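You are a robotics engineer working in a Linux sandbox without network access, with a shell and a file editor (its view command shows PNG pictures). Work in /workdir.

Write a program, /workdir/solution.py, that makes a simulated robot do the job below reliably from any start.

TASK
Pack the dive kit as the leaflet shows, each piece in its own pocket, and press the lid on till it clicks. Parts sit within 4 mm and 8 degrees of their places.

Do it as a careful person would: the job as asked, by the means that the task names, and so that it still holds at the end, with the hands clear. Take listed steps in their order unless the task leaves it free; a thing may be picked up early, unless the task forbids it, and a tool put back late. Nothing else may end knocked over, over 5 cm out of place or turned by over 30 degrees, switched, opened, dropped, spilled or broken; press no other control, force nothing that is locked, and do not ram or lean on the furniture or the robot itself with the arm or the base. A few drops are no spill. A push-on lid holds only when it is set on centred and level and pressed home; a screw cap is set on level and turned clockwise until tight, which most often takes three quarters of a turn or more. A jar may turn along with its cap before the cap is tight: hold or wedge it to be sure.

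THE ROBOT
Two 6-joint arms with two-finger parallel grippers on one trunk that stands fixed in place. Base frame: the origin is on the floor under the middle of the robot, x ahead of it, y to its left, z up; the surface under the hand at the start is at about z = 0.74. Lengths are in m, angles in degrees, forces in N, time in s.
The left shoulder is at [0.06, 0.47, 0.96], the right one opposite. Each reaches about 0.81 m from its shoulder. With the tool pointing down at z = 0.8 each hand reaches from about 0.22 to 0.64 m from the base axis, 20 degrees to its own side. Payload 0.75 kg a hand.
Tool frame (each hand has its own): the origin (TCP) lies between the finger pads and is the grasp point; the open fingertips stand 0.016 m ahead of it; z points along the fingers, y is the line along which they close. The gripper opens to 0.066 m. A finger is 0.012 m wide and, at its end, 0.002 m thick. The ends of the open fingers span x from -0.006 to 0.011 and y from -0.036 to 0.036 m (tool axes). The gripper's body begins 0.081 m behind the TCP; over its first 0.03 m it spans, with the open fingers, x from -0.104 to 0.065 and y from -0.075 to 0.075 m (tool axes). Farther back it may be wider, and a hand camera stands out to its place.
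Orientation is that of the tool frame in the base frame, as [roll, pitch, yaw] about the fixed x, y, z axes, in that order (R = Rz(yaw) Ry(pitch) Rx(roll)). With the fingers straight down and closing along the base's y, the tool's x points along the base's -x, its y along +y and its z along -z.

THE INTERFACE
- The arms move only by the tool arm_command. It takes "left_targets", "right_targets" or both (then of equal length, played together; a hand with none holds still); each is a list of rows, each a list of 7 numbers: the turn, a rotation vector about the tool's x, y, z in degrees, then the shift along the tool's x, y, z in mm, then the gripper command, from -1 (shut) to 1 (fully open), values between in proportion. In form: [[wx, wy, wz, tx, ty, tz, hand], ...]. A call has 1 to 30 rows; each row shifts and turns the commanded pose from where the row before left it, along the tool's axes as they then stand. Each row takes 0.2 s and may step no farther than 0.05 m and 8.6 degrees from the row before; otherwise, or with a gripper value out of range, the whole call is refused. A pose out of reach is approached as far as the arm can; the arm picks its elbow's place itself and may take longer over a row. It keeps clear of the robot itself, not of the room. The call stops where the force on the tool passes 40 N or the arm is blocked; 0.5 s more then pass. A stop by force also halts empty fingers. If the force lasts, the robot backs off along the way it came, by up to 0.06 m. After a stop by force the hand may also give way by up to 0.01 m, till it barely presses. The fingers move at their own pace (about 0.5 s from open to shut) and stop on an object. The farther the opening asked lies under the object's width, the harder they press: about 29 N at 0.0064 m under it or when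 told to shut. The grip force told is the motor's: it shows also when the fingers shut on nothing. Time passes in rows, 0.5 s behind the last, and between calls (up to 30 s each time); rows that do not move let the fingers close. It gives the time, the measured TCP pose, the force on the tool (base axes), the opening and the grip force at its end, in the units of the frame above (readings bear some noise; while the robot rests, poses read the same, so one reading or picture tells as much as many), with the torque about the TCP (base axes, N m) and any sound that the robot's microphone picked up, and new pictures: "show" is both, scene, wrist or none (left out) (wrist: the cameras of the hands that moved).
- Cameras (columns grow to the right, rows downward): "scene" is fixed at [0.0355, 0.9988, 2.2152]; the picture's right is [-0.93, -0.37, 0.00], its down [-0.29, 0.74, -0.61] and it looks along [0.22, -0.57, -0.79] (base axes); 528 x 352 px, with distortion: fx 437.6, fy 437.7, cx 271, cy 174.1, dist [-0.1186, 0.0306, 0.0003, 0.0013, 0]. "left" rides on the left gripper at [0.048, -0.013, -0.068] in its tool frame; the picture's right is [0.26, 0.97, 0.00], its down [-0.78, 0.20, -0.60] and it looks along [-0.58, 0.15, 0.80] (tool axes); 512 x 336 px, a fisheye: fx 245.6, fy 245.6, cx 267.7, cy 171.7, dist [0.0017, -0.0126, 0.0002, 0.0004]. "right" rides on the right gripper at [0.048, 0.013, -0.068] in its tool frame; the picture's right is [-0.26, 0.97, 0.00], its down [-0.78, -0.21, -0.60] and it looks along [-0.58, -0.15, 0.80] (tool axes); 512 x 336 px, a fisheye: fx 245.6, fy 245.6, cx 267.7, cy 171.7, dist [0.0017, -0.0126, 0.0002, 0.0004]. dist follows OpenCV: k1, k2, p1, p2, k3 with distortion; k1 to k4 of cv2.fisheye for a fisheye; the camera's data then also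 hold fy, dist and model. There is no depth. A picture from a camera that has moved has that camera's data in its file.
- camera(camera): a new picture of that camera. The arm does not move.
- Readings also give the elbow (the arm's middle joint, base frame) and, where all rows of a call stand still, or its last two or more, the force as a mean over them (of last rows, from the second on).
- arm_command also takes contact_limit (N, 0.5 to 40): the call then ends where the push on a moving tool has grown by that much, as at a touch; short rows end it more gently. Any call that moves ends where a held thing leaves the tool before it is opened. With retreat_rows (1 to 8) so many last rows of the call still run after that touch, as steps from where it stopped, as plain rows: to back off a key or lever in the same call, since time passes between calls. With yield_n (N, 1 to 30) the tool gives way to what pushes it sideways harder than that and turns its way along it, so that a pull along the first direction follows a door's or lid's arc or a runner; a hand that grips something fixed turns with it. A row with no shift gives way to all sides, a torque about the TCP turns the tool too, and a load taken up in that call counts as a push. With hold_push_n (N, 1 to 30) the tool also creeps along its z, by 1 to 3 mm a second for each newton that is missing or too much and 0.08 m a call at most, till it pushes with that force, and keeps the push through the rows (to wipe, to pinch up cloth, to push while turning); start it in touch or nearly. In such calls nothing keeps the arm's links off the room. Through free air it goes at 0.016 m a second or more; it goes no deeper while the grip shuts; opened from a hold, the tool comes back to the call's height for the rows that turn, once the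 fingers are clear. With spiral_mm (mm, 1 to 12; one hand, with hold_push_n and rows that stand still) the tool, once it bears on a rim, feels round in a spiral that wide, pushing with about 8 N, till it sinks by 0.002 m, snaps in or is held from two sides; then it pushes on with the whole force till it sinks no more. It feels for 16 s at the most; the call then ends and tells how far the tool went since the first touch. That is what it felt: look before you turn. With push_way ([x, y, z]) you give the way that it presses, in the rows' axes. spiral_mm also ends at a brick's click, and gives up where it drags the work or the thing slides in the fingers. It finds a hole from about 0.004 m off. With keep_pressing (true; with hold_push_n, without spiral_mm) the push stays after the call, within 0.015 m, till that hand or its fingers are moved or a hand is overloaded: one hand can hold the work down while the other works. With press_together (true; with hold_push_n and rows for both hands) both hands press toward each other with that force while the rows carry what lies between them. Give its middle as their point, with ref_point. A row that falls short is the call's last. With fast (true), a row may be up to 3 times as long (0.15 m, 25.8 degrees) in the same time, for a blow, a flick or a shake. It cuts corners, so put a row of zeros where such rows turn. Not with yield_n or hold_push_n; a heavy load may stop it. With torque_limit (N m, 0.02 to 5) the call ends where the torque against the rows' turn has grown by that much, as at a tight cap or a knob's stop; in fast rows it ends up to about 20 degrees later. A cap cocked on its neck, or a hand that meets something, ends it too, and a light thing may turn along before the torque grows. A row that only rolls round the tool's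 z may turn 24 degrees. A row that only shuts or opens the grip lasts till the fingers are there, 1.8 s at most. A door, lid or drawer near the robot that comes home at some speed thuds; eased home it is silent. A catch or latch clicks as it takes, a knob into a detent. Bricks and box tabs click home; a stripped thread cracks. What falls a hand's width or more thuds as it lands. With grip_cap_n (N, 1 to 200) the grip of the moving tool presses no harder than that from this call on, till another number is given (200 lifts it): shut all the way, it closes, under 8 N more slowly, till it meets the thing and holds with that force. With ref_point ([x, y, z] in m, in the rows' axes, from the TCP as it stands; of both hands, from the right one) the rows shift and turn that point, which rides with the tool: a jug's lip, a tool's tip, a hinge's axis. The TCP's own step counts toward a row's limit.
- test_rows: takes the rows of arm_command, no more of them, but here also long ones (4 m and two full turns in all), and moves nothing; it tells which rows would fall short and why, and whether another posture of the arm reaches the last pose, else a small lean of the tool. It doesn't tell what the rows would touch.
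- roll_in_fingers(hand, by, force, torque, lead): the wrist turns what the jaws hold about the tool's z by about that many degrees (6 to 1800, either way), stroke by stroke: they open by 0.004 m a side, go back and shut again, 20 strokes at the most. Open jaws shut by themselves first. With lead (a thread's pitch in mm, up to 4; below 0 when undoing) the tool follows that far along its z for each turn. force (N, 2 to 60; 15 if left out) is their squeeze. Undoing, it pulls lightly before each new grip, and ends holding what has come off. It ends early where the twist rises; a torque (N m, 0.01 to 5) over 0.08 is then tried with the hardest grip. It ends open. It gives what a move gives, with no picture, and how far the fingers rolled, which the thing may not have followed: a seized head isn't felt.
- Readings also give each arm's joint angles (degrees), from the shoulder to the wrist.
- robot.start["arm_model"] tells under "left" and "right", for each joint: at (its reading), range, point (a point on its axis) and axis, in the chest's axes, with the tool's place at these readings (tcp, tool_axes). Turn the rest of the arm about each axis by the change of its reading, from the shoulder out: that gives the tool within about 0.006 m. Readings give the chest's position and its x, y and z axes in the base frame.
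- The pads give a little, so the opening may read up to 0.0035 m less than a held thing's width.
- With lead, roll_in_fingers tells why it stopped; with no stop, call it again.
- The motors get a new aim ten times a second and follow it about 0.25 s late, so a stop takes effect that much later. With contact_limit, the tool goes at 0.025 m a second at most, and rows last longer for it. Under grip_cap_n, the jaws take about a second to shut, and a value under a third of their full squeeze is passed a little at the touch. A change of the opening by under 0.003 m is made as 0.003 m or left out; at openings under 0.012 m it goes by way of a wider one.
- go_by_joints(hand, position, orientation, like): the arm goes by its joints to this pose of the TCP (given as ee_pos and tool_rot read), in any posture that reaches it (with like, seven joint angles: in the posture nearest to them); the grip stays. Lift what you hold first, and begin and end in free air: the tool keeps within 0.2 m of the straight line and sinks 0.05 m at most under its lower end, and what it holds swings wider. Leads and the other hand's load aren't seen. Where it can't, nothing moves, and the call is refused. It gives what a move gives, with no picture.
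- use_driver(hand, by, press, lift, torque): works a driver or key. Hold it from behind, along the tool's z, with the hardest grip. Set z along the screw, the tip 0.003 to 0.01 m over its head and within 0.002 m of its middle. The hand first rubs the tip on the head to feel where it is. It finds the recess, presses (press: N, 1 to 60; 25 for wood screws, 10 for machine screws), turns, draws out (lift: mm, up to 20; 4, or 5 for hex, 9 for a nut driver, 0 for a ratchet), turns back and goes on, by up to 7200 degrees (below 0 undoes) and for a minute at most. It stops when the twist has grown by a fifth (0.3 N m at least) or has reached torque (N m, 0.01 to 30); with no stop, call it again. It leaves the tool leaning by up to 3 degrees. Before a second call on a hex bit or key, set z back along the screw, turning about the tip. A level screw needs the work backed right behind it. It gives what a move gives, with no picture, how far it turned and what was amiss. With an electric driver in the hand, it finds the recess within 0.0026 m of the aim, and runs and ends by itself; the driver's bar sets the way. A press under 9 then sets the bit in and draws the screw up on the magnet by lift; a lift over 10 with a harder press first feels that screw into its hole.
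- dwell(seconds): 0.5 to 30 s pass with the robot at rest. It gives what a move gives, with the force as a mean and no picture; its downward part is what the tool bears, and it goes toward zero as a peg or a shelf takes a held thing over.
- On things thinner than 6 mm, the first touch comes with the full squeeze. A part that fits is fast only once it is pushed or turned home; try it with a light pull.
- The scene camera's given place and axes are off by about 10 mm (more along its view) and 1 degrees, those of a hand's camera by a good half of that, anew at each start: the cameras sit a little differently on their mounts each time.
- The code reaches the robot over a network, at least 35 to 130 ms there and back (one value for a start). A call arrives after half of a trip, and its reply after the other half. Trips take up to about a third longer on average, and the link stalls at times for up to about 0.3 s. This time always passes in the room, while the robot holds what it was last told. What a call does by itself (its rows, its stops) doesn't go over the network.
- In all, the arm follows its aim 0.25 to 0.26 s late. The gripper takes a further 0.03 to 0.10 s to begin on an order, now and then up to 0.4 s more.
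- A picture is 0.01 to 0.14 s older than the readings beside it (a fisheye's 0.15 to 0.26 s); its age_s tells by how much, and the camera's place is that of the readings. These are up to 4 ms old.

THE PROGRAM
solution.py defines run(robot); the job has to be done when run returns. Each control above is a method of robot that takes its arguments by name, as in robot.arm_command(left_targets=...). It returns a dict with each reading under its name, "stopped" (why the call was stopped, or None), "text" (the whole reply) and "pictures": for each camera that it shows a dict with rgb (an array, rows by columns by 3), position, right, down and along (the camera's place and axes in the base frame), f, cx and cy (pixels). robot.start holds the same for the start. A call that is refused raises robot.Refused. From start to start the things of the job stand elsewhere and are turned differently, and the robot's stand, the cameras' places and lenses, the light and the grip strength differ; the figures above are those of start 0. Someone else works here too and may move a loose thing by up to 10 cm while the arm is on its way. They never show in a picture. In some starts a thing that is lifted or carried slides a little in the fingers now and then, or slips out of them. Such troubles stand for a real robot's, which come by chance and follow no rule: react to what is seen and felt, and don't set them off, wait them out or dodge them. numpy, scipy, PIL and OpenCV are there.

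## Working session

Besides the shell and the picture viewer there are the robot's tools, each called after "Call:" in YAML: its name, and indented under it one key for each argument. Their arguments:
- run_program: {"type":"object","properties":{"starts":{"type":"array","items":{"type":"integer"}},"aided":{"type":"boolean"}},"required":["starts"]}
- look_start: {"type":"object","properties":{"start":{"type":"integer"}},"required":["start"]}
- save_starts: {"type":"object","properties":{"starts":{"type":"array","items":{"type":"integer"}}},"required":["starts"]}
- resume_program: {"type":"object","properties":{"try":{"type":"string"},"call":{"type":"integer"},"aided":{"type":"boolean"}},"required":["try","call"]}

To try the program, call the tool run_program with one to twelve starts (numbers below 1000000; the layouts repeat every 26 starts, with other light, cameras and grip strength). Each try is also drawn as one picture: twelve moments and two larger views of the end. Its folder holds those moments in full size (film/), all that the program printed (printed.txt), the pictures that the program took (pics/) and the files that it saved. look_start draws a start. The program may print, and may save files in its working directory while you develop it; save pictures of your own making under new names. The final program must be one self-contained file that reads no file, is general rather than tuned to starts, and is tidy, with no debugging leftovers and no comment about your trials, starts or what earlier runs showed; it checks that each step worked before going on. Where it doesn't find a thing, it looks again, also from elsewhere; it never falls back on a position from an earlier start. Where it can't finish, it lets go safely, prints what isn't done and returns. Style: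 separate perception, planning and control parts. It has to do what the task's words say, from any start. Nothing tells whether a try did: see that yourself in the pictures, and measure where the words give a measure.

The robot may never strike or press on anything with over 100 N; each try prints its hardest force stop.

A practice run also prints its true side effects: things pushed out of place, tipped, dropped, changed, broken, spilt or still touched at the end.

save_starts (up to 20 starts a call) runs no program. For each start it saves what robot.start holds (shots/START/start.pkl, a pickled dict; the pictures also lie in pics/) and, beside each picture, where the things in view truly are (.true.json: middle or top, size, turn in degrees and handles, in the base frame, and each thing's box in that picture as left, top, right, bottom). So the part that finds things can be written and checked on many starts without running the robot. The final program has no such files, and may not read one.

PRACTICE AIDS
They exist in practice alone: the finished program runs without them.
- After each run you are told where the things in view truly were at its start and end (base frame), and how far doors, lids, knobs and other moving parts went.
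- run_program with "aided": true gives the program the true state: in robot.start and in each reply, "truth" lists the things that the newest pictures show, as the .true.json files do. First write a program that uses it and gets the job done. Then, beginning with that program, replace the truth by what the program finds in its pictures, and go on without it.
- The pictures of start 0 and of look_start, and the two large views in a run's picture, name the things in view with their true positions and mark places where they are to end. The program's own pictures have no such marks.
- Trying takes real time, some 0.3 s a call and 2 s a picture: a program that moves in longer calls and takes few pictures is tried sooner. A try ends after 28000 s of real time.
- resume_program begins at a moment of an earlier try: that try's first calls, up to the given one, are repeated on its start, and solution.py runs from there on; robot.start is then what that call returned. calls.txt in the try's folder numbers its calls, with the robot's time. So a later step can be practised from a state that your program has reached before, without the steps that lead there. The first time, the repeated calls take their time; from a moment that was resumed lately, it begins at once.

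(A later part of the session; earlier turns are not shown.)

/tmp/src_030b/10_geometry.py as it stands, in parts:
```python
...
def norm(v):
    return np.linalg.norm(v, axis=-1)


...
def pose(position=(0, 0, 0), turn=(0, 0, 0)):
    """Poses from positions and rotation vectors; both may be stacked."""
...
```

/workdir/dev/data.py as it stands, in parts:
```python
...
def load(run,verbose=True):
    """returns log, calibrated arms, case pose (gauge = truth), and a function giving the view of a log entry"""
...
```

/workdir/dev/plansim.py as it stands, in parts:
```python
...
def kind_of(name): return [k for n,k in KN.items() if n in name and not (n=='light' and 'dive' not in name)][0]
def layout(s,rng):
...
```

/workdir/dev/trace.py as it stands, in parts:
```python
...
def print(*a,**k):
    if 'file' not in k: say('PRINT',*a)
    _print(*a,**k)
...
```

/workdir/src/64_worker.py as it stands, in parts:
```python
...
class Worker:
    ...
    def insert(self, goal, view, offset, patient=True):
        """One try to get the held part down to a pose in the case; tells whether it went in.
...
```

```bash
cd /workdir; cat > dev/x32.py <<'EOF'
import sys; sys.path.insert(0,'dev')
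from plansim import *
def rr(c): return np.hypot(c[0]-60,c[1]+470),np.hypot(c[0]-60,c[1]-470)
n=0
for d in sorted(glob.glob('/workdir/runs/0*_start*/log.pkl')):
    try: log=pickle.load(open(d,'rb'))
    except Exception: continue
    if isinstance(log,tuple): log=log[0]
    if not log or not log[0].get('reply') or 'truth' not in log[0]['reply'] or len(log)<300: continue
    s=int(d.split('start')[1].split('/')[0]); n+=1
    case,parts=layout(s%26,None); last={id(p):p.pose[:3,3].copy() for p in parts}; near={id(p):False for p in parts}; out=[]
    for i,l in enumerate(log):
        r=l['reply']
        if not r: continue
        for p in parts:
            for h in ('left','right'):
                if norm(np.array(r[h+'_ee_pos'])*1000-last[id(p)])<45: near[id(p)]=True
        for t in r.get('truth',[]):
            try: k=kind_of(t['name'])
            except IndexError: continue
            if 'holder' in t['name']: continue
            c=np.array(t['centre'])*1000; same=[p for p in parts if p.kind is k]
            if min(norm(last[id(p)]-c) for p in same)<12: continue
            free=[p for p in same if not near[id(p)] and norm(last[id(p)]-c)<115]
            if free and not any(near[id(p)] for p in same if norm(last[id(p)]-c)<30) and c[2]<790 and not (abs(c[0]-case[0,3])<100 and abs(c[1]-case[1,3])<145):
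                p=free[0]; out.append('%s@%d %s->%s d%.0f r%.0f->%.0f'%(k.name,i,last[id(p)][:2].round(),c[:2].round(),norm(c-last[id(p)]),min(rr(last[id(p)])),min(rr(c)))); last[id(p)]=c
    if out: print(d.split('/')[-2],out[:3])
print(n)
EOF
timeout 570 python dev/x32.py
```

```text
Traceback (most recent call last):
  File "/workdir/dev/x32.py", line 9, in <module>
    if not log or not log[0].get('reply') or 'truth' not in log[0]['reply'] or len(log)<300: continue
                      ^^^^^^^^^^
AttributeError: 'tuple' object has no attribute 'get'
```

```bash
cd /workdir; sed -i "s/    if not log or not log\[0\].get/    if not log or not isinstance(log[0],dict) or not log[0].get/" dev/x32.py; sed -i "s#runs/0\*_start#runs/0[12]*_start#" dev/x32.py; timeout 570 python dev/x32.py 2>&1 | cut -c1-230
```

```text
013_start0 ['screw@466 [ 411. -587.]->[ 498. -552.] d94 r370->446']
023_start2 ['buckle@145 [ 585. -388.]->[ 617. -342.] d56 r531->572']
023_start4 ['float@118 [358. -92.]->[ 364. -121.] d30 r481->463']
025_start23 ['float@287 [ 385. -318.]->[ 395. -235.] d84 r359->409']
025_start24 ['charger@129 [ 599. -210.]->[ 613. -280.] d71 r598->585', 'buckle@200 [ 493. -528.]->[ 385. -524.] d114 r437->329', 'buckle@200 [ 385. -524.]->[ 493. -528.] d114 r329->437']
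025_start25 ['housing@49 [ 550. -241.]->[ 542. -270.] d30 r541->522']
026_start11 ['screw@84 [ 545. -423.]->[ 578. -372.] d61 r487->527']
028_start1 ['housing@61 [ 701. -397.]->[ 775. -455.] d94 r645->715']
029_start28 ['charger@137 [ 596. -469.]->[ 573. -526.] d62 r536->516']
029_start40 ['screw@233 [361. -65.]->[339. -57.] d24 r505->498']
49
```

```bash
cd /workdir; cat src/36_parts.py
```

```text
# ======================================================================
# Perception: the parts on the table
# ======================================================================

SURE, FOUND, GONE = 0.76, 0.58, 0.3     # fit qualities at which a part is there, likely there, or not
LEVEL = spread(8, 8, 0.5, 0.3, 0.3, 10)
RESTING = spread(6, 6, 3, 6, 6, 10)
ANY_WAY_UP = pose(turn=Rotation.random(500, random_state=0).as_rotvec(degrees=True))


def needed(kind):
    return 1 if kind is LID else len(POCKETS[kind.name])


def telltale(view, pixels, tone, levels):
    """How much the pixels look like a part of a tone, and unlike the tops at these levels.

    Pale parts have dark patches too. The foam is dark, and only the shaded sides of a dark part
    are darker still; the rack and the screw block are white.
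    """
    colour = view.sample(pixels)
    if tone in HUES:
        return tone_match(colour, tone)
    dark = tone_match(colour, DARK) * (levels <= BOARD_TOP if tone != DARK else levels < FOAM_TOP)
    brighter = colour.min(-1) - view.sample(pixels, view.background)[..., 0]
    if tone == DARK:
        darker = ramp(brighter, -0.05, -0.12) * tone_match(colour, DARK)
        return np.where(levels == FOAM_TOP, 0.7 * darker, dark)
    pale = tone_match(colour, WHITE) * ((levels <= BOARD_TOP) | (levels >= FOAM_TOP))
    return np.maximum(ramp(brighter, 0.1, 0.25) * pale, dark)


def contacts_seen(kind, placed, views, others):
    """Whether the views show gold contacts where a pose puts them: from -1, plainly not, to 1."""
    along = kind.contacts * np.append((-1.1, 1.1), np.linspace(-0.5, 0.5, 11))
    points = carry(placed, [(x, 0, kind.shape.low[2]) for x in along])
    votes = voters = 0.0
    for view in views if kind.contacts else ():
        pixels = view.pixels(points)
        shown = view.usable(pixels) & ~hidden(view, points, others)
        if shown[:2].any() and shown[2:].mean() > 0.6:
            red, _, blue = view.sample(pixels).T
            warmth = (red - blue) / (red + blue + 0.05)
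            excess = warmth[2:][shown[2:]].mean() - warmth[:2][shown[:2]].mean()
            facing = ramp(dot(unit(points.mean(0) - view.camera[:3, 3]), placed[:3, 2]), 0.15, 0.45)
            votes += facing * (2 * ramp(excess, 0.02, 0.09) - 1)
            voters += facing
    return votes / (voters + 0.3)


class Bench:
    """What is known about the things on the table."""

    def __init__(self, case):
        self.frame = self.case = case       # the case has a little play in its fixture
        self.leaflet = (LEAFLET_ROOM, case)
        self.parts = []
        self.lost = []                      # where parts were before they went missing
        self.blocked = []                   # places where a part could not be put down

    def screens(self, but=None):
        """All that stands on the table, as pairs of a body and its pose."""
        return ([(body, self.frame) for body in (CRADLE, RACK, SCREW_BLOCK)]
                + [(CASE, self.case), self.leaflet]
                + [(part.kind.shape, part.pose) for part in self.parts if part is not but])

    def obstacles(self, but=None):
        return ([(body, self.frame) for body in (TABLE, BOARD, SIDE_WALL)] + [(TRUNK, np.eye(4))]
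                + self.screens(but))

    def level(self, points):
        """Height of the top, or the floor of the pocket or slot, that lies under each point."""
        local = carry(inverse(self.frame), points)[..., :2]
        height = np.zeros(local.shape[:-1])
        pockets = itertools.chain(*POCKETS.values())
        for body, hollows in ((TABLE, ()), (BOARD, ()), (SCREW_BLOCK, ()), (RACK, SLOTS), (CASE, pockets)):
            over = ((local > body.low[:2]) & (local < body.high[:2])).all(-1)
            height[over] = body.high[2]
            for hollow in hollows if over.any() else ():
                height[hollow.holds(local)] -= hollow.depth
        return FOAM_TOP + height

    def hover(self, shape, placed):
        """How far a shape is above the tops under it, at a pose or a stack of poses."""
        centres, radii = shape.balls
        points = carry(placed, centres)
        return (points[..., 2] - radii - self.level(points)).min(-1)

    def of_kind(self, kind):
        return [part for part in self.parts if part.kind is kind]

    def missing(self):
        """The kinds that are not all accounted for, those that are easiest to tell first."""
        kinds = [kind for kind in (LID, *KIT) if len(self.of_kind(kind)) < needed(kind)]
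        return sorted(kinds, key=lambda kind: (kind.tone not in HUES, -kind.shape.size.prod()))

    def best_views(self, views, point, but=None, count=3):
        """The nearest of the views that show a place, or the mouth of the pocket that it lies in."""
        if CASE.distance(carry(inverse(self.case), point)) < 6:
            point = np.append(point[:2], max(point[2], FOAM_TOP + 6))
        around = point + level_shifts(15, 15)
        screens = self.screens(but)
        worth = [(view.usable(view.pixels(around)) & ~hidden(view, around, screens)).mean() ** 2
                 / norm(view.camera[:3, 3] - point) for view in views]
        return [views[index] for index in np.argsort(worth)[::-1][:count] if worth[index] > 0.2 * max(worth)]

    def find_leaflet(self, views):
        candidates = self.frame @ pose((50, 210, TABLE_TOP - FOAM_TOP)) @ about(Z_AXIS, np.arange(-24, 25, 4))
        others = [(CASE, self.case)]
        guesses = best_guesses(LEAFLET, candidates, level_shifts(110, 7), views[::2], 7, 2, others)
        fit = max((fit_shape(LEAFLET, guess, views, (12, 8, 5, 3, 2), LEVEL, others) for _, guess in guesses),
                  key=lambda fit: fit.quality)
        if fit.quality > FOUND:
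            self.leaflet = (LEAFLET, fit.pose)
        return fit.quality > FOUND

    def ground(self, cell, height):
        """A grid of points at a height over the tops, and which of them are clear of all known things."""
        xs, ys = (np.arange(low, high, cell) for low, high in TABLE_SPAN.T)
        points = carry(self.frame, at_height(np.dstack(np.meshgrid(xs, ys)).reshape(-1, 2), -1.0))
        over_case = CASE.distance(carry(inverse(self.case), points)) < 0
        points[:, 2] = np.where(over_case, FOAM_TOP, self.level(points)) + height
        room = np.min([body.distance(carry(inverse(placed), points)) for body, placed in self.screens()], 0)
        return points, room > 3, (len(ys), len(xs))

    def open_ground(self, cell, height):
        points, free, _ = self.ground(cell, height)
        return points[free & (points[:, 2] <= BOARD_TOP + height)]

    def likely_spots(self, kind, views, height, count=8, cell=4.0):
        """Places at a height where the views agree on something of the kind's tone that is not yet known."""
        points, free, size = self.ground(cell, height)
        screens = self.screens()
        votes, voters = np.zeros((2, len(points)))
        for view in views:
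            eye = view.camera[:3, 3]
            near = np.flatnonzero(free & (norm(points - eye) < 550))
            if not len(near):
                continue
            pixels = view.pixels(points[near])
            weight = view.usable(pixels) * ramp(norm(points[near] - eye), 550, 200)
            vote = weight * telltale(view, pixels, kind.tone, points[near, 2] - height)
            sights = points[near[vote > 0]] - eye
            behind = eye + sights * (1 - (height - 2) / sights[:, 2:])
            weight[vote > 0] *= ~hidden(view, behind, screens, 2.0)
            votes[near] += vote * (weight > 0)
            voters[near] += weight
        blur = 3 + 0.15 * kind.grips[0].width
        share = cv2.GaussianBlur((votes / (voters + 0.2)).reshape(size), (0, 0), blur / cell)
        peaks = np.flatnonzero((share == cv2.dilate(share, np.ones((9, 9)))) & (share > 0.15))
        return list(points[peaks[np.argsort(-share.flat[peaks])[:count]]])

    def slot_spots(self):
        """Places over the rack's slots in which nothing is known to stand."""
        spots = carry(self.frame, [(slot.x, slot.y, RACK.high[2] + 8) for slot in SLOTS])
        return [spot for spot in spots if all(norm(part.pose[:3, 3] - spot) > 15 for part in self.parts)]

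    def resting_poses(self, kind, spot, rests):
        """The rests, turned every way, on each top about a spot."""
        levels = self.level(spot + level_shifts(12, 6))
        low = levels <= BOARD_TOP
        levels[low] = levels[low].sum() / max(low.sum(), 1)
        poses = []
        for level, rest in itertools.product(np.unique(levels), rests):
            period = 360 / kind.folds if abs(rest[2, 2]) > 0.9 else 360
            turns = about(Z_AXIS, np.arange(0, period, 7.5 if kind.shape.extent > 50 else 15))
            poses += list(pose((*spot[:2], level - kind.shape.bottom(rest))) @ turns @ rest)
        return np.array(poses)

    def tipped_poses(self, shape, placed):
        """A pose tipped every way, as over an edge, and let down till it touches."""
        tips = [(0, 0, 0, *(tilt * np.array(way)), turn) for tilt in (12, 25)
                for way in circle(2, sides=8) for turn in (-8, 8)]
        poses = nudge(placed, tips)
        poses[:, 2, 3] -= self.hover(shape, poses)
        return poses

    def levelled(self, kind, placed):
        """The nearest pose in which the part lies flat on a top, if there is one."""
        up = kind.nearest_up(placed)
        flat = nudge(placed, (0, 0, 0, *unit(np.cross(up, Z_AXIS)) * angle_between(up, Z_AXIS)))
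        drop = self.hover(kind.shape, flat)
        return raised(flat, -drop) if angle_between(up, Z_AXIS) < 14 and abs(drop) < 6 else None

    def fit_resting(self, kind, guess, views, but=None, reaches=(8, 5, 3, 2, 2)):
        """Fit a part freely, then flat on its top, which stands unless it suits the views worse."""
        others = self.screens(but)
        fit = fit_shape(kind.shape, guess, views, reaches, RESTING, others)
        flat = self.levelled(kind, fit.pose)
        if flat is not None:
            level = fit_shape(kind.shape, flat, views, (3, 2, 2), LEVEL, others)
            if level.quality > fit.quality - 0.06:
                return level
        return fit

    def judged(self, kind, fit, but=None):
        """A fit with less quality if the part would float, topple, stick in something or lie oddly."""
        placed, balls = fit.pose, kind.shape.balls
        others = [(part.kind.shape, part.pose) for part in self.parts if part is not but]
        room = min(clearance(placed[None], balls, others, 5.0)[0], self.hover(kind.shape, placed))
        propped = (np.ptp(self.level(carry(placed, balls[0])[:, None] + level_shifts(7, 7))) > 0
                   or clearance(placed[None], balls, self.screens(but), 5.0)[0] < 3)
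        askew = 0.0 if propped else ramp(angle_between(kind.nearest_up(placed), Z_AXIS), 5, 10)
        perched = kind.shape.bottom(placed) > BOARD_TOP + 11 and any(
            body.distance(carry(inverse(self.frame), placed[:3, 3] - 25 * Z_AXIS)) < 0
            for body in (RACK, SCREW_BLOCK))
        slotted = (any(slot.holds(carry(inverse(self.frame), placed[:3, 3])) for slot in SLOTS)
                   and abs(placed[2, 1]) < 0.2)
        odd = kind.nearest_up(placed, usual=True)[2] < 0.8
        pocketed = CASE.distance(carry(inverse(self.case), placed[:3, 3])) < 10
        faults = ramp(room, 2, 10) + ramp(room, -2, -8) + askew + ramp(fit.shown, 0.5, 0.2) * (not pocketed)
        doubt = 0.3 * faults + 0.15 * (perched and not slotted) + 0.08 * odd
        return replace(fit, quality=fit.quality + kind.faint - doubt)

    def best_fit(self, kind, guesses, views, but=None):
        """Of the fits from some guesses, the one that explains most of the views."""
        fits = [self.fit_resting(kind, guess, views, but) for guess in guesses]
        return strongest(self.judged(kind, fit, but) for fit in fits)

    def identify(self, kind, spot, views, but=None, thorough=False):
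        """The best fit of a kind about a spot; thorough also tries odd ways to lie."""
        views = self.best_views(views, spot, but)
        others, shape = self.screens(but), kind.shape

        def best_of(candidates, reach, count):
            shifts = level_shifts(reach, 3)
            heights = shape.bottom(candidates)[:, None] - self.level(candidates[:, None, :3, 3] + shifts)
            on_a_top = np.abs(heights - 2) < 11
            guesses = best_guesses(shape, candidates, shifts, views, 3, count, others, on_a_top)
            return self.best_fit(kind, [guess for score, guess in guesses if score > 0.1], views, but)

        rests = kind.rests if thorough else kind.rests[:kind.usual_rests]
        reach = 45 if shape.extent > 50 else 12 + 0.4 * shape.extent
        best = best_of(self.resting_poses(kind, spot, rests), reach, 2 + 2 * len(rests))
        if 0.25 < best.quality < 0.8 and kind is not LID:
            best = strongest([best, best_of(self.tipped_poses(shape, best.pose), 9, 4)])
        if thorough and views and best.quality < 0.65 and kind is not LID:
            poses = pose(spot) @ ANY_WAY_UP
            poses[:, 2, 3] -= self.hover(shape, poses)
            best = strongest([best, best_of(poses, 15, 8)])
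        return best

    def standing_fits(self, kind, views, but=None):
        """Fits in the pockets of a part with a thin end, which hardly shows on the foam."""
        fits = []
        for seat in [seat_in(pocket, kind) for pocket in POCKETS[kind.name]] if kind.lead else ():
            near = self.best_views(views, self.mouth(seat), but)
            if near:
                fit = self.fit_at_seat(but or Part(kind, self.case @ seat), seat, near)
                fits.append(replace(fit, quality=fit.quality + 0.15 * (fit.shown > 0.3)))
        return fits

    def search(self, views, extra_spots=(), thorough=False):
        """Look for all that is missing."""
        for kind in self.missing() if views else ():
            by_height = [self.likely_spots(kind, views, height) for height in kind.probes]
            ranked = itertools.chain(*itertools.zip_longest(*by_height))
            spots = [spot for spot in ranked if spot is not None][:5 if thorough else 12]
            slots = self.slot_spots() if kind.shape.size[1] < 12 and not thorough else []
            wanted = needed(kind) - len(self.of_kind(kind))
            fits = self.distinct(self.standing_fits(kind, views))
            for spot in [*extra_spots, *slots, *spots]:
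                if not any(kind.shape.distance(carry(inverse(fit.pose), spot)) < 4 for fit in fits):
                    fits = self.distinct([*fits, self.identify(kind, spot, views, thorough=thorough)])
                if sum(fit.quality > SURE for fit in fits) >= wanted:
                    break
            self.parts += [Part(kind, fit.pose, quality=fit.quality) for fit in fits[:wanted]]

    def distinct(self, fits):
        """The good fits, best first, without those at the place of a better one or of a known part."""
        places, kept = [part.pose[:3, 3] for part in self.parts], []
        for fit in sorted(fits, key=lambda fit: -fit.quality):
            if fit.quality > FOUND and all(norm(place - fit.pose[:3, 3]) > 10 for place in places):
                places.append(fit.pose[:3, 3])
                kept.append(fit)
        return kept

    def forget(self, part):
        self.parts.remove(part)
        self.lost.append(part.pose[:3, 3])

    def review(self, views, centre, but=None, radius=170.0):
        """Refit the loose parts about a place, and forget those that the views show to be gone."""
        for part in list(self.parts):
            place = part.pose[:3, 3]
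            if part.packed or part is but or norm(place - centre) > radius + part.kind.shape.extent:
                continue
            near = [view for view in views if norm(view.camera[:3, 3] - place) < 400]
            near = self.best_views(near, place, part)
            if near:
                fit = self.fit_resting(part.kind, part.pose, near, part, (5, 3, 2, 2))
                good_enough = max(FOUND, part.quality - 0.1)
                if fit.quality < GONE and fit.shown > 0.5:
                    self.forget(part)
                elif len(near) > 1 and self.judged(part.kind, fit, part).quality > good_enough:
                    part.pose = fit.pose

    def remeasure(self, part, views):
        """Fit a part afresh to near views; tells whether it is there."""
        kind, views = part.kind, self.best_views(views, part.pose[:3, 3], part)
        if not views:
            return False
        fit = self.best_fit(kind, [part.pose], views, part)
        if fit.quality < 0.85:
            other = self.identify(kind, part.pose[:3, 3], views, part, thorough=fit.quality < 0.7)
            fit = other if other.evidence > 1.05 * fit.evidence else fit
        fits = [fit] + [self.best_fit(kind, [fit.pose @ flip], views, part) for flip in kind.flips]
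        if CASE.distance(carry(inverse(self.case), part.pose[:3, 3])) < 20:
            fits += [fit for fit in self.standing_fits(kind, views, part) if gap(fit.pose, part.pose)[0] < 20]
        fit = max(fits, key=lambda fit: fit.evidence + 0.2 * fit.support * contacts_seen(
            kind, fit.pose, views, self.screens(part)))
        if fit.quality > FOUND - 0.05:
            part.pose, part.quality = fit.pose, fit.quality
        return fit.quality > FOUND - 0.05

    def confirm(self, part, view):
        """Correct a part's pose a little by one view; tells whether it is still there."""
        fit = fit_shape(part.kind.shape, part.pose, [view], (6, 4, 3, 2, 2),
                        spread(1.5, 1.5, 0.6, 1, 1, 2), self.screens(part))
        there = fit.quality > 0.4 and gap(part.pose, fit.pose)[0] < 5
        if there:
            part.pose = fit.pose
        return there

    def refit_case(self, views):
        others = [(part.kind.shape, part.pose) for part in self.parts]
        fit = fit_shape(CASE, self.case, views, (4, 3, 2, 2), spread(1, 1, 0.7, 0.2, 0.2, 0.3), others)
        return fit.pose if fit.quality > 0.45 else self.case

    def mouth(self, seat):
        """A point just over the pocket of a seat."""
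        return carry(self.case, (*seat[:2, 3], 6.0))

    def fit_at_seat(self, part, seat, views):
        """Fit a part that ought to be at a seat, a pose in the case's frame."""
        case = self.refit_case(views)
        seats = case @ seat @ part.kind.twins
        others = [(body, case if body is CASE else placed) for body, placed in self.screens(part)]
        play = spread(0.4, 0.4, 1, 6, 6, 2) if part.kind.lead else spread(1, 1, 1.5, 2, 2, 2)
        fit = fit_shape(part.kind.shape, seats[gap(seats, part.pose)[1].argmin()], views, (6, 4, 3, 2, 2),
                        play, others)
        return replace(fit, pose=self.case @ inverse(case) @ fit.pose)

    def is_at_seat(self, kind, placed, seat):
        """Whether a pose is down in a pocket; a part on a thin end may still lean there."""
        seats = self.case @ seat @ kind.twins
        offset, leeway = (placed - seats[0])[:3, 3], 10 if kind.lead else 0
        return (norm(offset[:2]) < 3.2 and offset[2] < 3.0 and gap(seats, placed)[1].min() < 11 + leeway
                and angle_between(placed[:3, 2], Z_AXIS) < 6.5 + leeway)

    def lean(self, part, seat):
        """How far the place where a packed part is gripped lies to the side of where it ought to."""
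        middle = part.kind.grips[0].middle
        return (carry(part.pose, middle) - carry(self.case @ seat, middle)) * (1, 1, 0)

    def note_pose(self, part, seat, placed, views):
        """Take over a part's pose at its seat, turned over if contacts show on top."""
        if contacts_seen(part.kind, placed @ UPSIDE_DOWN, views, self.screens(part)) > 0.2:
            placed = placed @ UPSIDE_DOWN
        part.pose, part.packed = placed, self.is_at_seat(part.kind, placed, seat)

    def check_plainly(self, part, seat, views):
        """Note a part as packed if the views plainly show it so."""
        fit = self.fit_at_seat(part, seat, views)
        if fit.quality > 0.72 and fit.shown > 0.15 and self.is_at_seat(part.kind, fit.pose, seat):
            self.note_pose(part, seat, fit.pose, views)

    def settle_doubt(self, part, seat, views):
        """Weigh a part's seat against other ways to lie there, and note whether it is packed."""
        fit = self.fit_at_seat(part, seat, views)
        other = self.identify(part.kind, fit.pose[:3, 3], views, part, thorough=fit.quality < 0.45)
        if other.quality > max(FOUND, fit.quality + 0.05) and other.evidence > 1.2 * fit.evidence:
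            fit = other
        self.note_pose(part, seat, fit.pose, views)
        part.packed &= fit.quality > GONE


def edges_have_left(shape, old, new, before, after):
    """Whether the edges that a move from an old to a new pose would shift are gone from their pixels.

    The poses are in the camera's frame; before and after are views of that camera.
    """
    contour, lens = shape.contour(inverse(old)[:3, 3]), after.lens
    start, end = (lens.pixels(carry(placed, contour.point)) for placed in (old, new))
    across = unit(lens.pixels(carry(old, contour.point + 0.3 * contour.outward)) - start)
    line = start[:, None] + across[:, None] * np.arange(-4, 4.1, 0.5)[:, None]
    then, now = (norm(colour[:, 2:] - colour[:, :-2]) for colour in (before.sample(line), after.sample(line)))
    peak = 3 + then[:, 3:-3].argmax(1)
    then, now = (np.take_along_axis(values, peak[:, None] + np.arange(-3, 4), 1) for values in (then, now))
    telling = ((np.abs(dot(end - start, across)) > 1.5) & after.usable(line).all(1)
               & (then[:, 3] > np.maximum(0.08, then.max(1) - 1e-6)))
    stayed = now[:, 2:5].max(1) > np.maximum(0.03, now.max(1) - 1e-6)
    return (telling & ~stayed).sum() > 2 + 1.2 * (telling & stayed).sum()


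def fit_in_pinch(part, view, tips, skew):
    """The pose of a part that fingers, shutting askew about a point, may have turned towards square."""
    guesses = pose(tips) @ about(Z_AXIS, np.linspace(0, skew, 4)) @ pose(-tips) @ part.pose
    fits = [fit_shape(part.kind.shape, guess, [view], prior=spread(3, 3, 1, 2, 2, 5)) for guess in guesses]
    return max(fits, key=lambda fit: fit.quality).pose


def fit_in_hand(shape, view, tool, grasp, earlier):
    """The fit of a held part, and whether it has slid since an earlier view.

    The grasp is the tool's pose in the part's frame at that time.
    """
    believed = tool @ inverse(grasp)
    steady = fit_shape(shape, believed, [view], (5, 4, 3, 2, 2), spread(0.8, 0.5, 0.6, 1, 1.2, 1, axes=tool))
    if steady.quality > 0.85:
        return steady, False
    swings = tool @ pose(TIP, np.outer(np.arange(-48, 49, 6), Y_AXIS)) @ pose(-TIP) @ inverse(grasp)
    slides = level_shifts(16, 2)[:, (0, 2, 1)] @ tool[:3, :3].T
    guesses = [believed] + [guess for _, guess in best_guesses(shape, swings, slides, [view], 2, 3)]
    prior = spread(5, 0.6, 5, 1.5, 8, 1.5, axes=tool)

    def merit(fit):
        """A fit's quality, less for a long slide, above all an upward one, and nil off the fingers."""
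        pinched = carry(inverse(fit.pose) @ tool, TIP - 3 * Z_AXIS)
        slide = carry(tool, TIP - 3 * Z_AXIS) - carry(believed, pinched)
        unlikely = 0.004 * norm(slide) + 0.015 * max(slide[2] - 4, 0) + 0.002 * gap(believed, fit.pose)[1]
        return (fit.quality - unlikely) * (shape.distance(pinched) < 2)

    slid = max((fit_shape(shape, guess, [view], prior=prior) for guess in guesses), key=merit)
    old, new = inverse(view.camera) @ np.array([believed, slid.pose])
    if merit(slid) > max(steady.quality + 0.08, 0.42) and edges_have_left(shape, old, new, earlier, view):
        return slid, True
    return steady, False
```

```bash
cd /workdir; cat dev/trace.py; sed -n 1,94p src/10_geometry.py | grep -A1 "^def \|^class " | grep -v "^--" | cut -c1-130; grep -A1 "def \|^class " src/20_shapes.py | grep -v "^--" | cut -c1-130
```

```text
import pickle, time, traceback, functools, sys
np.set_printoptions(suppress=True, precision=1, linewidth=200)
KN={k.name:k for k in KIT+[LID]}
def kind_of(name): return ([k for n,k in KN.items() if n in name]+[None])[0]
class Recorder:
    def __init__(s, robot):
        s.robot=robot; s.start=robot.start; s.Refused=robot.Refused; s.log=[dict(name='start',kw={},reply=robot.start,tag='start')]; s.tag=[]; s.truth=robot.start.get('truth',[]); s.marks=[]; s.t0=time.time(); s.wait=0
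    def __getattr__(s, name):
        if name.startswith('__'): raise AttributeError(name)
        def call(**kw):
            t=time.time()
            try: r=getattr(s.robot,name)(**kw)
            except s.Refused as e: say('REFUSED',name,e); s.log.append(dict(name=name,kw=kw,reply=None,tag='refused')); raise
            s.wait+=time.time()-t
            s.log.append(dict(name=name,kw=kw,reply=dict(r),tag='/'.join(s.tag)))
            if r.get('pictures') and 'truth' in r: s.truth=r['truth']
            if r['stopped']: say('STOPPED',r['stopped'])
            for l in r['text'].split('\n'):
                if l.startswith('heard'): say('HEARD',l)
            return r
        return call
REC=None; JOB=None; GAUGE=np.eye(4); OUT=open('trace.txt','w')
def say(*a):
    print('%4d'%(len(REC.log)-1),*a,file=OUT,flush=True)
def vs(kind,P):
    T=[t for t in REC.truth if kind_of(t['name']) is kind]
    if not T or P is None: return '-'
    P=GAUGE@P; t=min(T,key=lambda t:norm(np.array(t['centre'])*1000-P[:3,3])); e=P[:3,3]-np.array(t['centre'])*1000; tl=angle_between(P[:3,2],Z_AXIS)
    dy=wrap(kind.folds*(heading(P[:3,0])-t['yaw']))/kind.folds if kind.folds<ROUND and t['tilt']<45 else 0
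    return 'err%s yaw%.1f tilt%.0f/%d%s'%(e,dy,tl,t['tilt'],' <<<' if norm(e)>3 or abs(dy)>4 or abs(tl-t['tilt'])>5 else '')
def loc(P): return carry(inverse(JOB.bench.frame),P[:3,3]).round(0).astype(int)
def hook(owner,name,after=None,before=None):
    f=owner[name] if isinstance(owner,dict) else getattr(owner,name)
    def g(*a,**k):
        REC.tag.append(name); t=time.time(); w=REC.wait
        try:
            if before: before(*a,**k)
            r=f(*a,**k)
        finally: REC.tag.pop()
        if after: after(r,time.time()-t-(REC.wait-w),*a,**k)
        return r
    if isinstance(owner,dict): owner[name]=g
    else: setattr(owner,name,g)
def snapshot(label):
    w=JOB.worker; b=w.bench
    REC.marks.append(dict(call=len(REC.log)-1,label=label,frame=b.frame,case=b.case,leaflet=(b.leaflet[0] is LEAFLET,b.leaflet[1]),parts=[(p.kind.name,p.pose.copy(),p.packed,p.quality) for p in b.parts],
        packed=[b.parts.index(p) if p in b.parts else None for p in JOB.packed],active=w.active and w.active.side,gauge=GAUGE,hold=w.hold and (b.parts.index(w.hold.part),w.hold.grasp,w.hold.width,w.hold.origin),
        arms={a.side:dict(mount=a.mount,offsets=a.kinematics.offsets,stand=a.kinematics.stand,flange=a.kinematics.flange,command=a.command.copy(),trim=a.trim.copy(),grip=a.grip) for a in w.arms}))
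def ready(r,dt,w):
    global GAUGE
    red=[t for t in REC.start.get('truth',[]) if t['name']=='red filter']
    if red: GAUGE=pose(np.array(red[0]['centre'])*1000+[10,240,14],(0,0,-90))@inverse(w.bench.case)
    say('ready %.0fs'%dt,[len(a.sightings) for a in w.arms],'case',w.bench.case[:3,3],'gauge',twist_between(w.bench.case,GAUGE@w.bench.case),[a.kinematics.offsets for a in w.arms]); snapshot('ready')
def searched(r,dt,b,views,*a,**k):
    new=[p for p in b.parts if not hasattr(p,'told')]
    if new or dt>1: say('search %.0fs'%dt,len(views),'views',k,'missing',[k.name for k in b.missing()])
    for p in new:
        p.told=True; REC_truth=REC.truth
        if len(views)>8: REC.truth=list({(t['name'],tuple(t['centre'])):t for l in REC.log for t in (l['reply'] or {}).get('truth',[])}.values())
        say('   found',p.kind.name,'%.2f'%p.quality,loc(p.pose),vs(p.kind,p.pose)); REC.truth=REC_truth
    snapshot('search')
def install():
    hook(Worker,'get_ready',ready); hook(Worker,'survey'); hook(Worker,'inspect'); hook(Worker,'sight_case'); hook(Worker,'put_down'); hook(Worker,'let_go'); hook(Worker,'recover',lambda r,dt,w,s:say('recovered; holding',bool(w.hold)))
    hook(Bench,'lean',lambda r,dt,b,p,s:say('  lean %.1f'%norm(r),'REDO' if norm(r)>=Job.MOST_LEAN else '',vs(p.kind,p.pose)))
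    hook(Worker,'put_back',before=lambda w:say('PUT BACK'))
    hook(globals(),'find_case',lambda r,dt,v:say('find_case q%.2f %.1fs'%(r.quality,dt),r.pose[:3,3]))
    hook(Bench,'find_leaflet',lambda r,dt,b,v:say('leaflet',r,loc(b.leaflet[1]),'%.0f'%heading((inverse(b.frame)@b.leaflet[1])[:3,0])))
    hook(Bench,'search',searched); hook(Bench,'forget',lambda r,dt,b,p:say('FORGET',p.kind.name,loc(p.pose),vs(p.kind,p.pose)))
    hook(Bench,'remeasure',lambda r,dt,b,p,v:(say('  seen',r,'%.2f %.0fs'%(p.quality,dt),loc(p.pose),vs(p.kind,p.pose)),snapshot('seen')))
    hook(Bench,'confirm',lambda r,dt,b,p,v:say('  confirm',r,vs(p.kind,p.pose)))
    hook(Bench,'fit_at_seat',lambda r,dt,b,p,seat,v:'search' in REC.tag or say('  seat',p.kind.name,len(v),'q%.2f shown%.2f'%(r.quality,r.shown),'off',(r.pose-b.case@seat)[:3,3],vs(p.kind,r.pose)))
    hook(Bench,'settle_doubt',lambda r,dt,b,p,seat,v:say('  doubt ->',p.packed,'%.0fs'%dt,vs(p.kind,p.pose)))
    hook(Arm,'feel_for_opening',lambda r,dt,a:say('    spiral',' | '.join(l for l in REC.log[-2]['reply']['text'].split('\n') if 'spiral' in l or 'felt' in l or 'touch' in l or 'sank' in l)))
    hook(Job,'fit',lambda r,dt,j,k,s:say('  done' if r else '  FAILED','cpu %.0fs clock %.0f real %.0f'%(dt,[l for l in REC.log if l['reply']][-1]['reply']['clock'],time.time()-REC.t0)),lambda j,k,s:(say('==',k.name),snapshot('fit '+k.name)))
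    hook(Job,'check_kit',before=lambda j,strict:(say('== check'),snapshot('check')))
    hook(Worker,'pick',before=lambda w,p,k:say('  pick',k.arm.side,'w%.0f tilt%.0f margin%.0f'%(k.width,angle_between((p.pose@k.tool)[:3,2],-Z_AXIS),k.arm.kinematics.margin(k.arm.kinematics.joints(p.pose@k.tool))),'tip',carry(k.tool,TIP),'SKEW %d'%k.skew if k.skew else ''))
    def inhand(r,dt,shape,view,tool,grasp,earlier):
        h=JOB.worker.hold; say('    hand q%.2f shown%.2f'%(r[0].quality,r[0].shown),'SLID' if r[1] else '','w%.1f'%(h.arm.opening-h.width),twist_between(inverse(grasp),inverse(tool)@r[0].pose),vs(h.part.kind,r[0].pose)); snapshot('hand')
    hook(globals(),'fit_in_hand',inhand)
    hook(globals(),'fit_in_pinch',lambda r,dt,p,v,t,s:say('    pinch turned',twist_between(p.pose,r),'opening %.1f'%JOB.worker.active.opening,vs(p.kind,r)))
    hook(Worker,'bring_over',before=lambda w,t:say('  to',loc(t),'tilt%.0f/%.0f'%(angle_between(t[:3,2],Z_AXIS),angle_between((t@w.hold.grasp)[:3,2],-Z_AXIS))))
    hook(Worker,'insert',lambda r,dt,w,g,v,o,p:say('    insert',r,o))
    hook(Worker,'press_lid',lambda r,dt,w,a,l:say('    press',r))
    hook(Arm,'lower',lambda r,dt,a,t,f,step,beyond,l:beyond and say('    lower left %.1f'%r,a.error(t,f)))
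_run=run; _Job=Job; _print=print
def print(*a,**k):
    if 'file' not in k: say('PRINT',*a)
    _print(*a,**k)
def run(robot):
    global REC
    REC=Recorder(robot); init=Job.__init__
    def newinit(s,r):
        global JOB
        init(s,r); JOB=s
        if 'RESUME' in globals(): RESUME(s)
    Job.__init__=newinit; install()
    try: _run(REC)
    except Exception: say(traceback.format_exc()); _print('CRASH',traceback.format_exc()[-300:])
    finally: pickle.dump((REC.log,REC.marks),open('log.pkl','wb'))
def norm(v):
    return np.linalg.norm(v, axis=-1)
def unit(v):
    return v / (norm(v)[..., None] + 1e-12)
def dot(a, b):
    return (a * b).sum(-1)
def ramp(x, low, high):
    """0 at low, 1 at high and constant beyond."""
def wrap(angle):
    return (angle + 180.0) % 360.0 - 180.0
def pose(position=(0, 0, 0), turn=(0, 0, 0)):
    """Poses from positions and rotation vectors; both may be stacked."""
def about(axis, angle):
    return pose(turn=np.multiply.outer(np.asarray(angle, float), axis))
def frame(x_axis, y_axis, position=(0, 0, 0)):
    result = pose(position)
def inverse(T):
    result = np.array(T)
def carry(T, points):
    """Points given in the frame T (or in each of a stack of frames), seen from outside."""
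def nudge(T, twist):
    """Shift by twist[:3] and turn about the pose's own origin by twist[3:], in outer axes."""
def raised(T, height):
    return pose(np.multiply.outer(height, Z_AXIS)) @ T
def twist_between(start, end):
    """The twist that nudges start to end."""
def gap(a, b):
    """Distance and angle between two poses."""
def angle_between(a, b):
    return np.degrees(np.arccos(np.clip(dot(unit(a), unit(b)), -1.0, 1.0)))
class Columns:
    """A record of arrays of equal length, whose rows can be chosen and joined."""
    def join(cls, pieces):
        return cls(*map(np.concatenate, zip(*(vars(piece).values() for piece in pieces))))
    def __getitem__(self, chosen):
        return type(self)(*(values[chosen] for values in vars(self).values()))
class Edges(Columns):
    """Points along a shape's edges, with the normals of the two faces that meet there."""
    def along(start, end, left, right, tone, radius=0.0, inward=(0, 0, 0), crisp=False,
              floor=(0, 0, 0, 0, 0), step=SAMPLE_STEP):
class Solid:
    """A convex body: the hull of some corners, grown all round by a radius."""
    def __init__(self, corners, tone=ANY, radius=0.0):
        self.corners, self.tone, self.radius = np.array(corners, float), tone, radius
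    def edges(self, step=SAMPLE_STEP):
        normals, pieces = self.hull.equations[:, :3], []
    def blocks(self, eye, points, margin):
        """Whether the sight lines from eye to the points pass through the body grown by margin."""
    def distance(self, points):
        """A lower bound of the distance from the body, negative inside."""
def rectangle(width, depth, x=0.0, y=0.0, corner=0.0):
    """Outline, anticlockwise, optionally with round corners."""
def circle(diameter, x=0.0, y=0.0, sides=24):
    turn = np.arange(sides) * 2 * np.pi / sides
def at_height(outline, z):
    return np.column_stack([outline, np.full(len(outline), float(z))])
def prism(outline, bottom, top, tone=ANY, radius=0.0):
    return Solid(np.vstack([at_height(outline, bottom + radius),
def box(width, depth, bottom, top, tone=ANY, radius=0.0, x=0.0, y=0.0):
    return prism(rectangle(width - 2 * radius, depth - 2 * radius, x, y),
def cylinder(diameter, bottom, top, tone=ANY, radius=0.0, x=0.0, y=0.0, sides=24):
    return prism(circle(diameter - 2 * radius, x, y, sides), bottom, top, tone, radius)
def painted(outline, z, tone, face=np.eye(4), outside=False, floor=(0, 0, 0, 0, 0),
            step=SAMPLE_STEP):
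class Contour(Columns):
    """The edges of a shape that show from one side, in the shape's frame."""
class Shape:
    """Convex solids with painted patches."""
    def __init__(self, solids, patches=(), step=SAMPLE_STEP):
        self.solids = solids
    def balls(self):
        """Centres and radii of balls along the edges, which stand for the shape in collision checks."""
    def patched(self):
        """Whether each of the two faces at each edge bears a painted patch."""
    def blocks(self, eye, points, margin):
        return np.any([solid.blocks(eye, points, margin)
    def distance(self, points):
        return np.min([solid.distance(points) for solid in self.solids], 0)
    def bottom(self, placed):
        """Height of the lowest point at a pose or a stack of poses."""
    def contour(self, eye, up=Z_AXIS):
        """What shows from eye. Faces of white bodies that do not look up lie in shade."""
```

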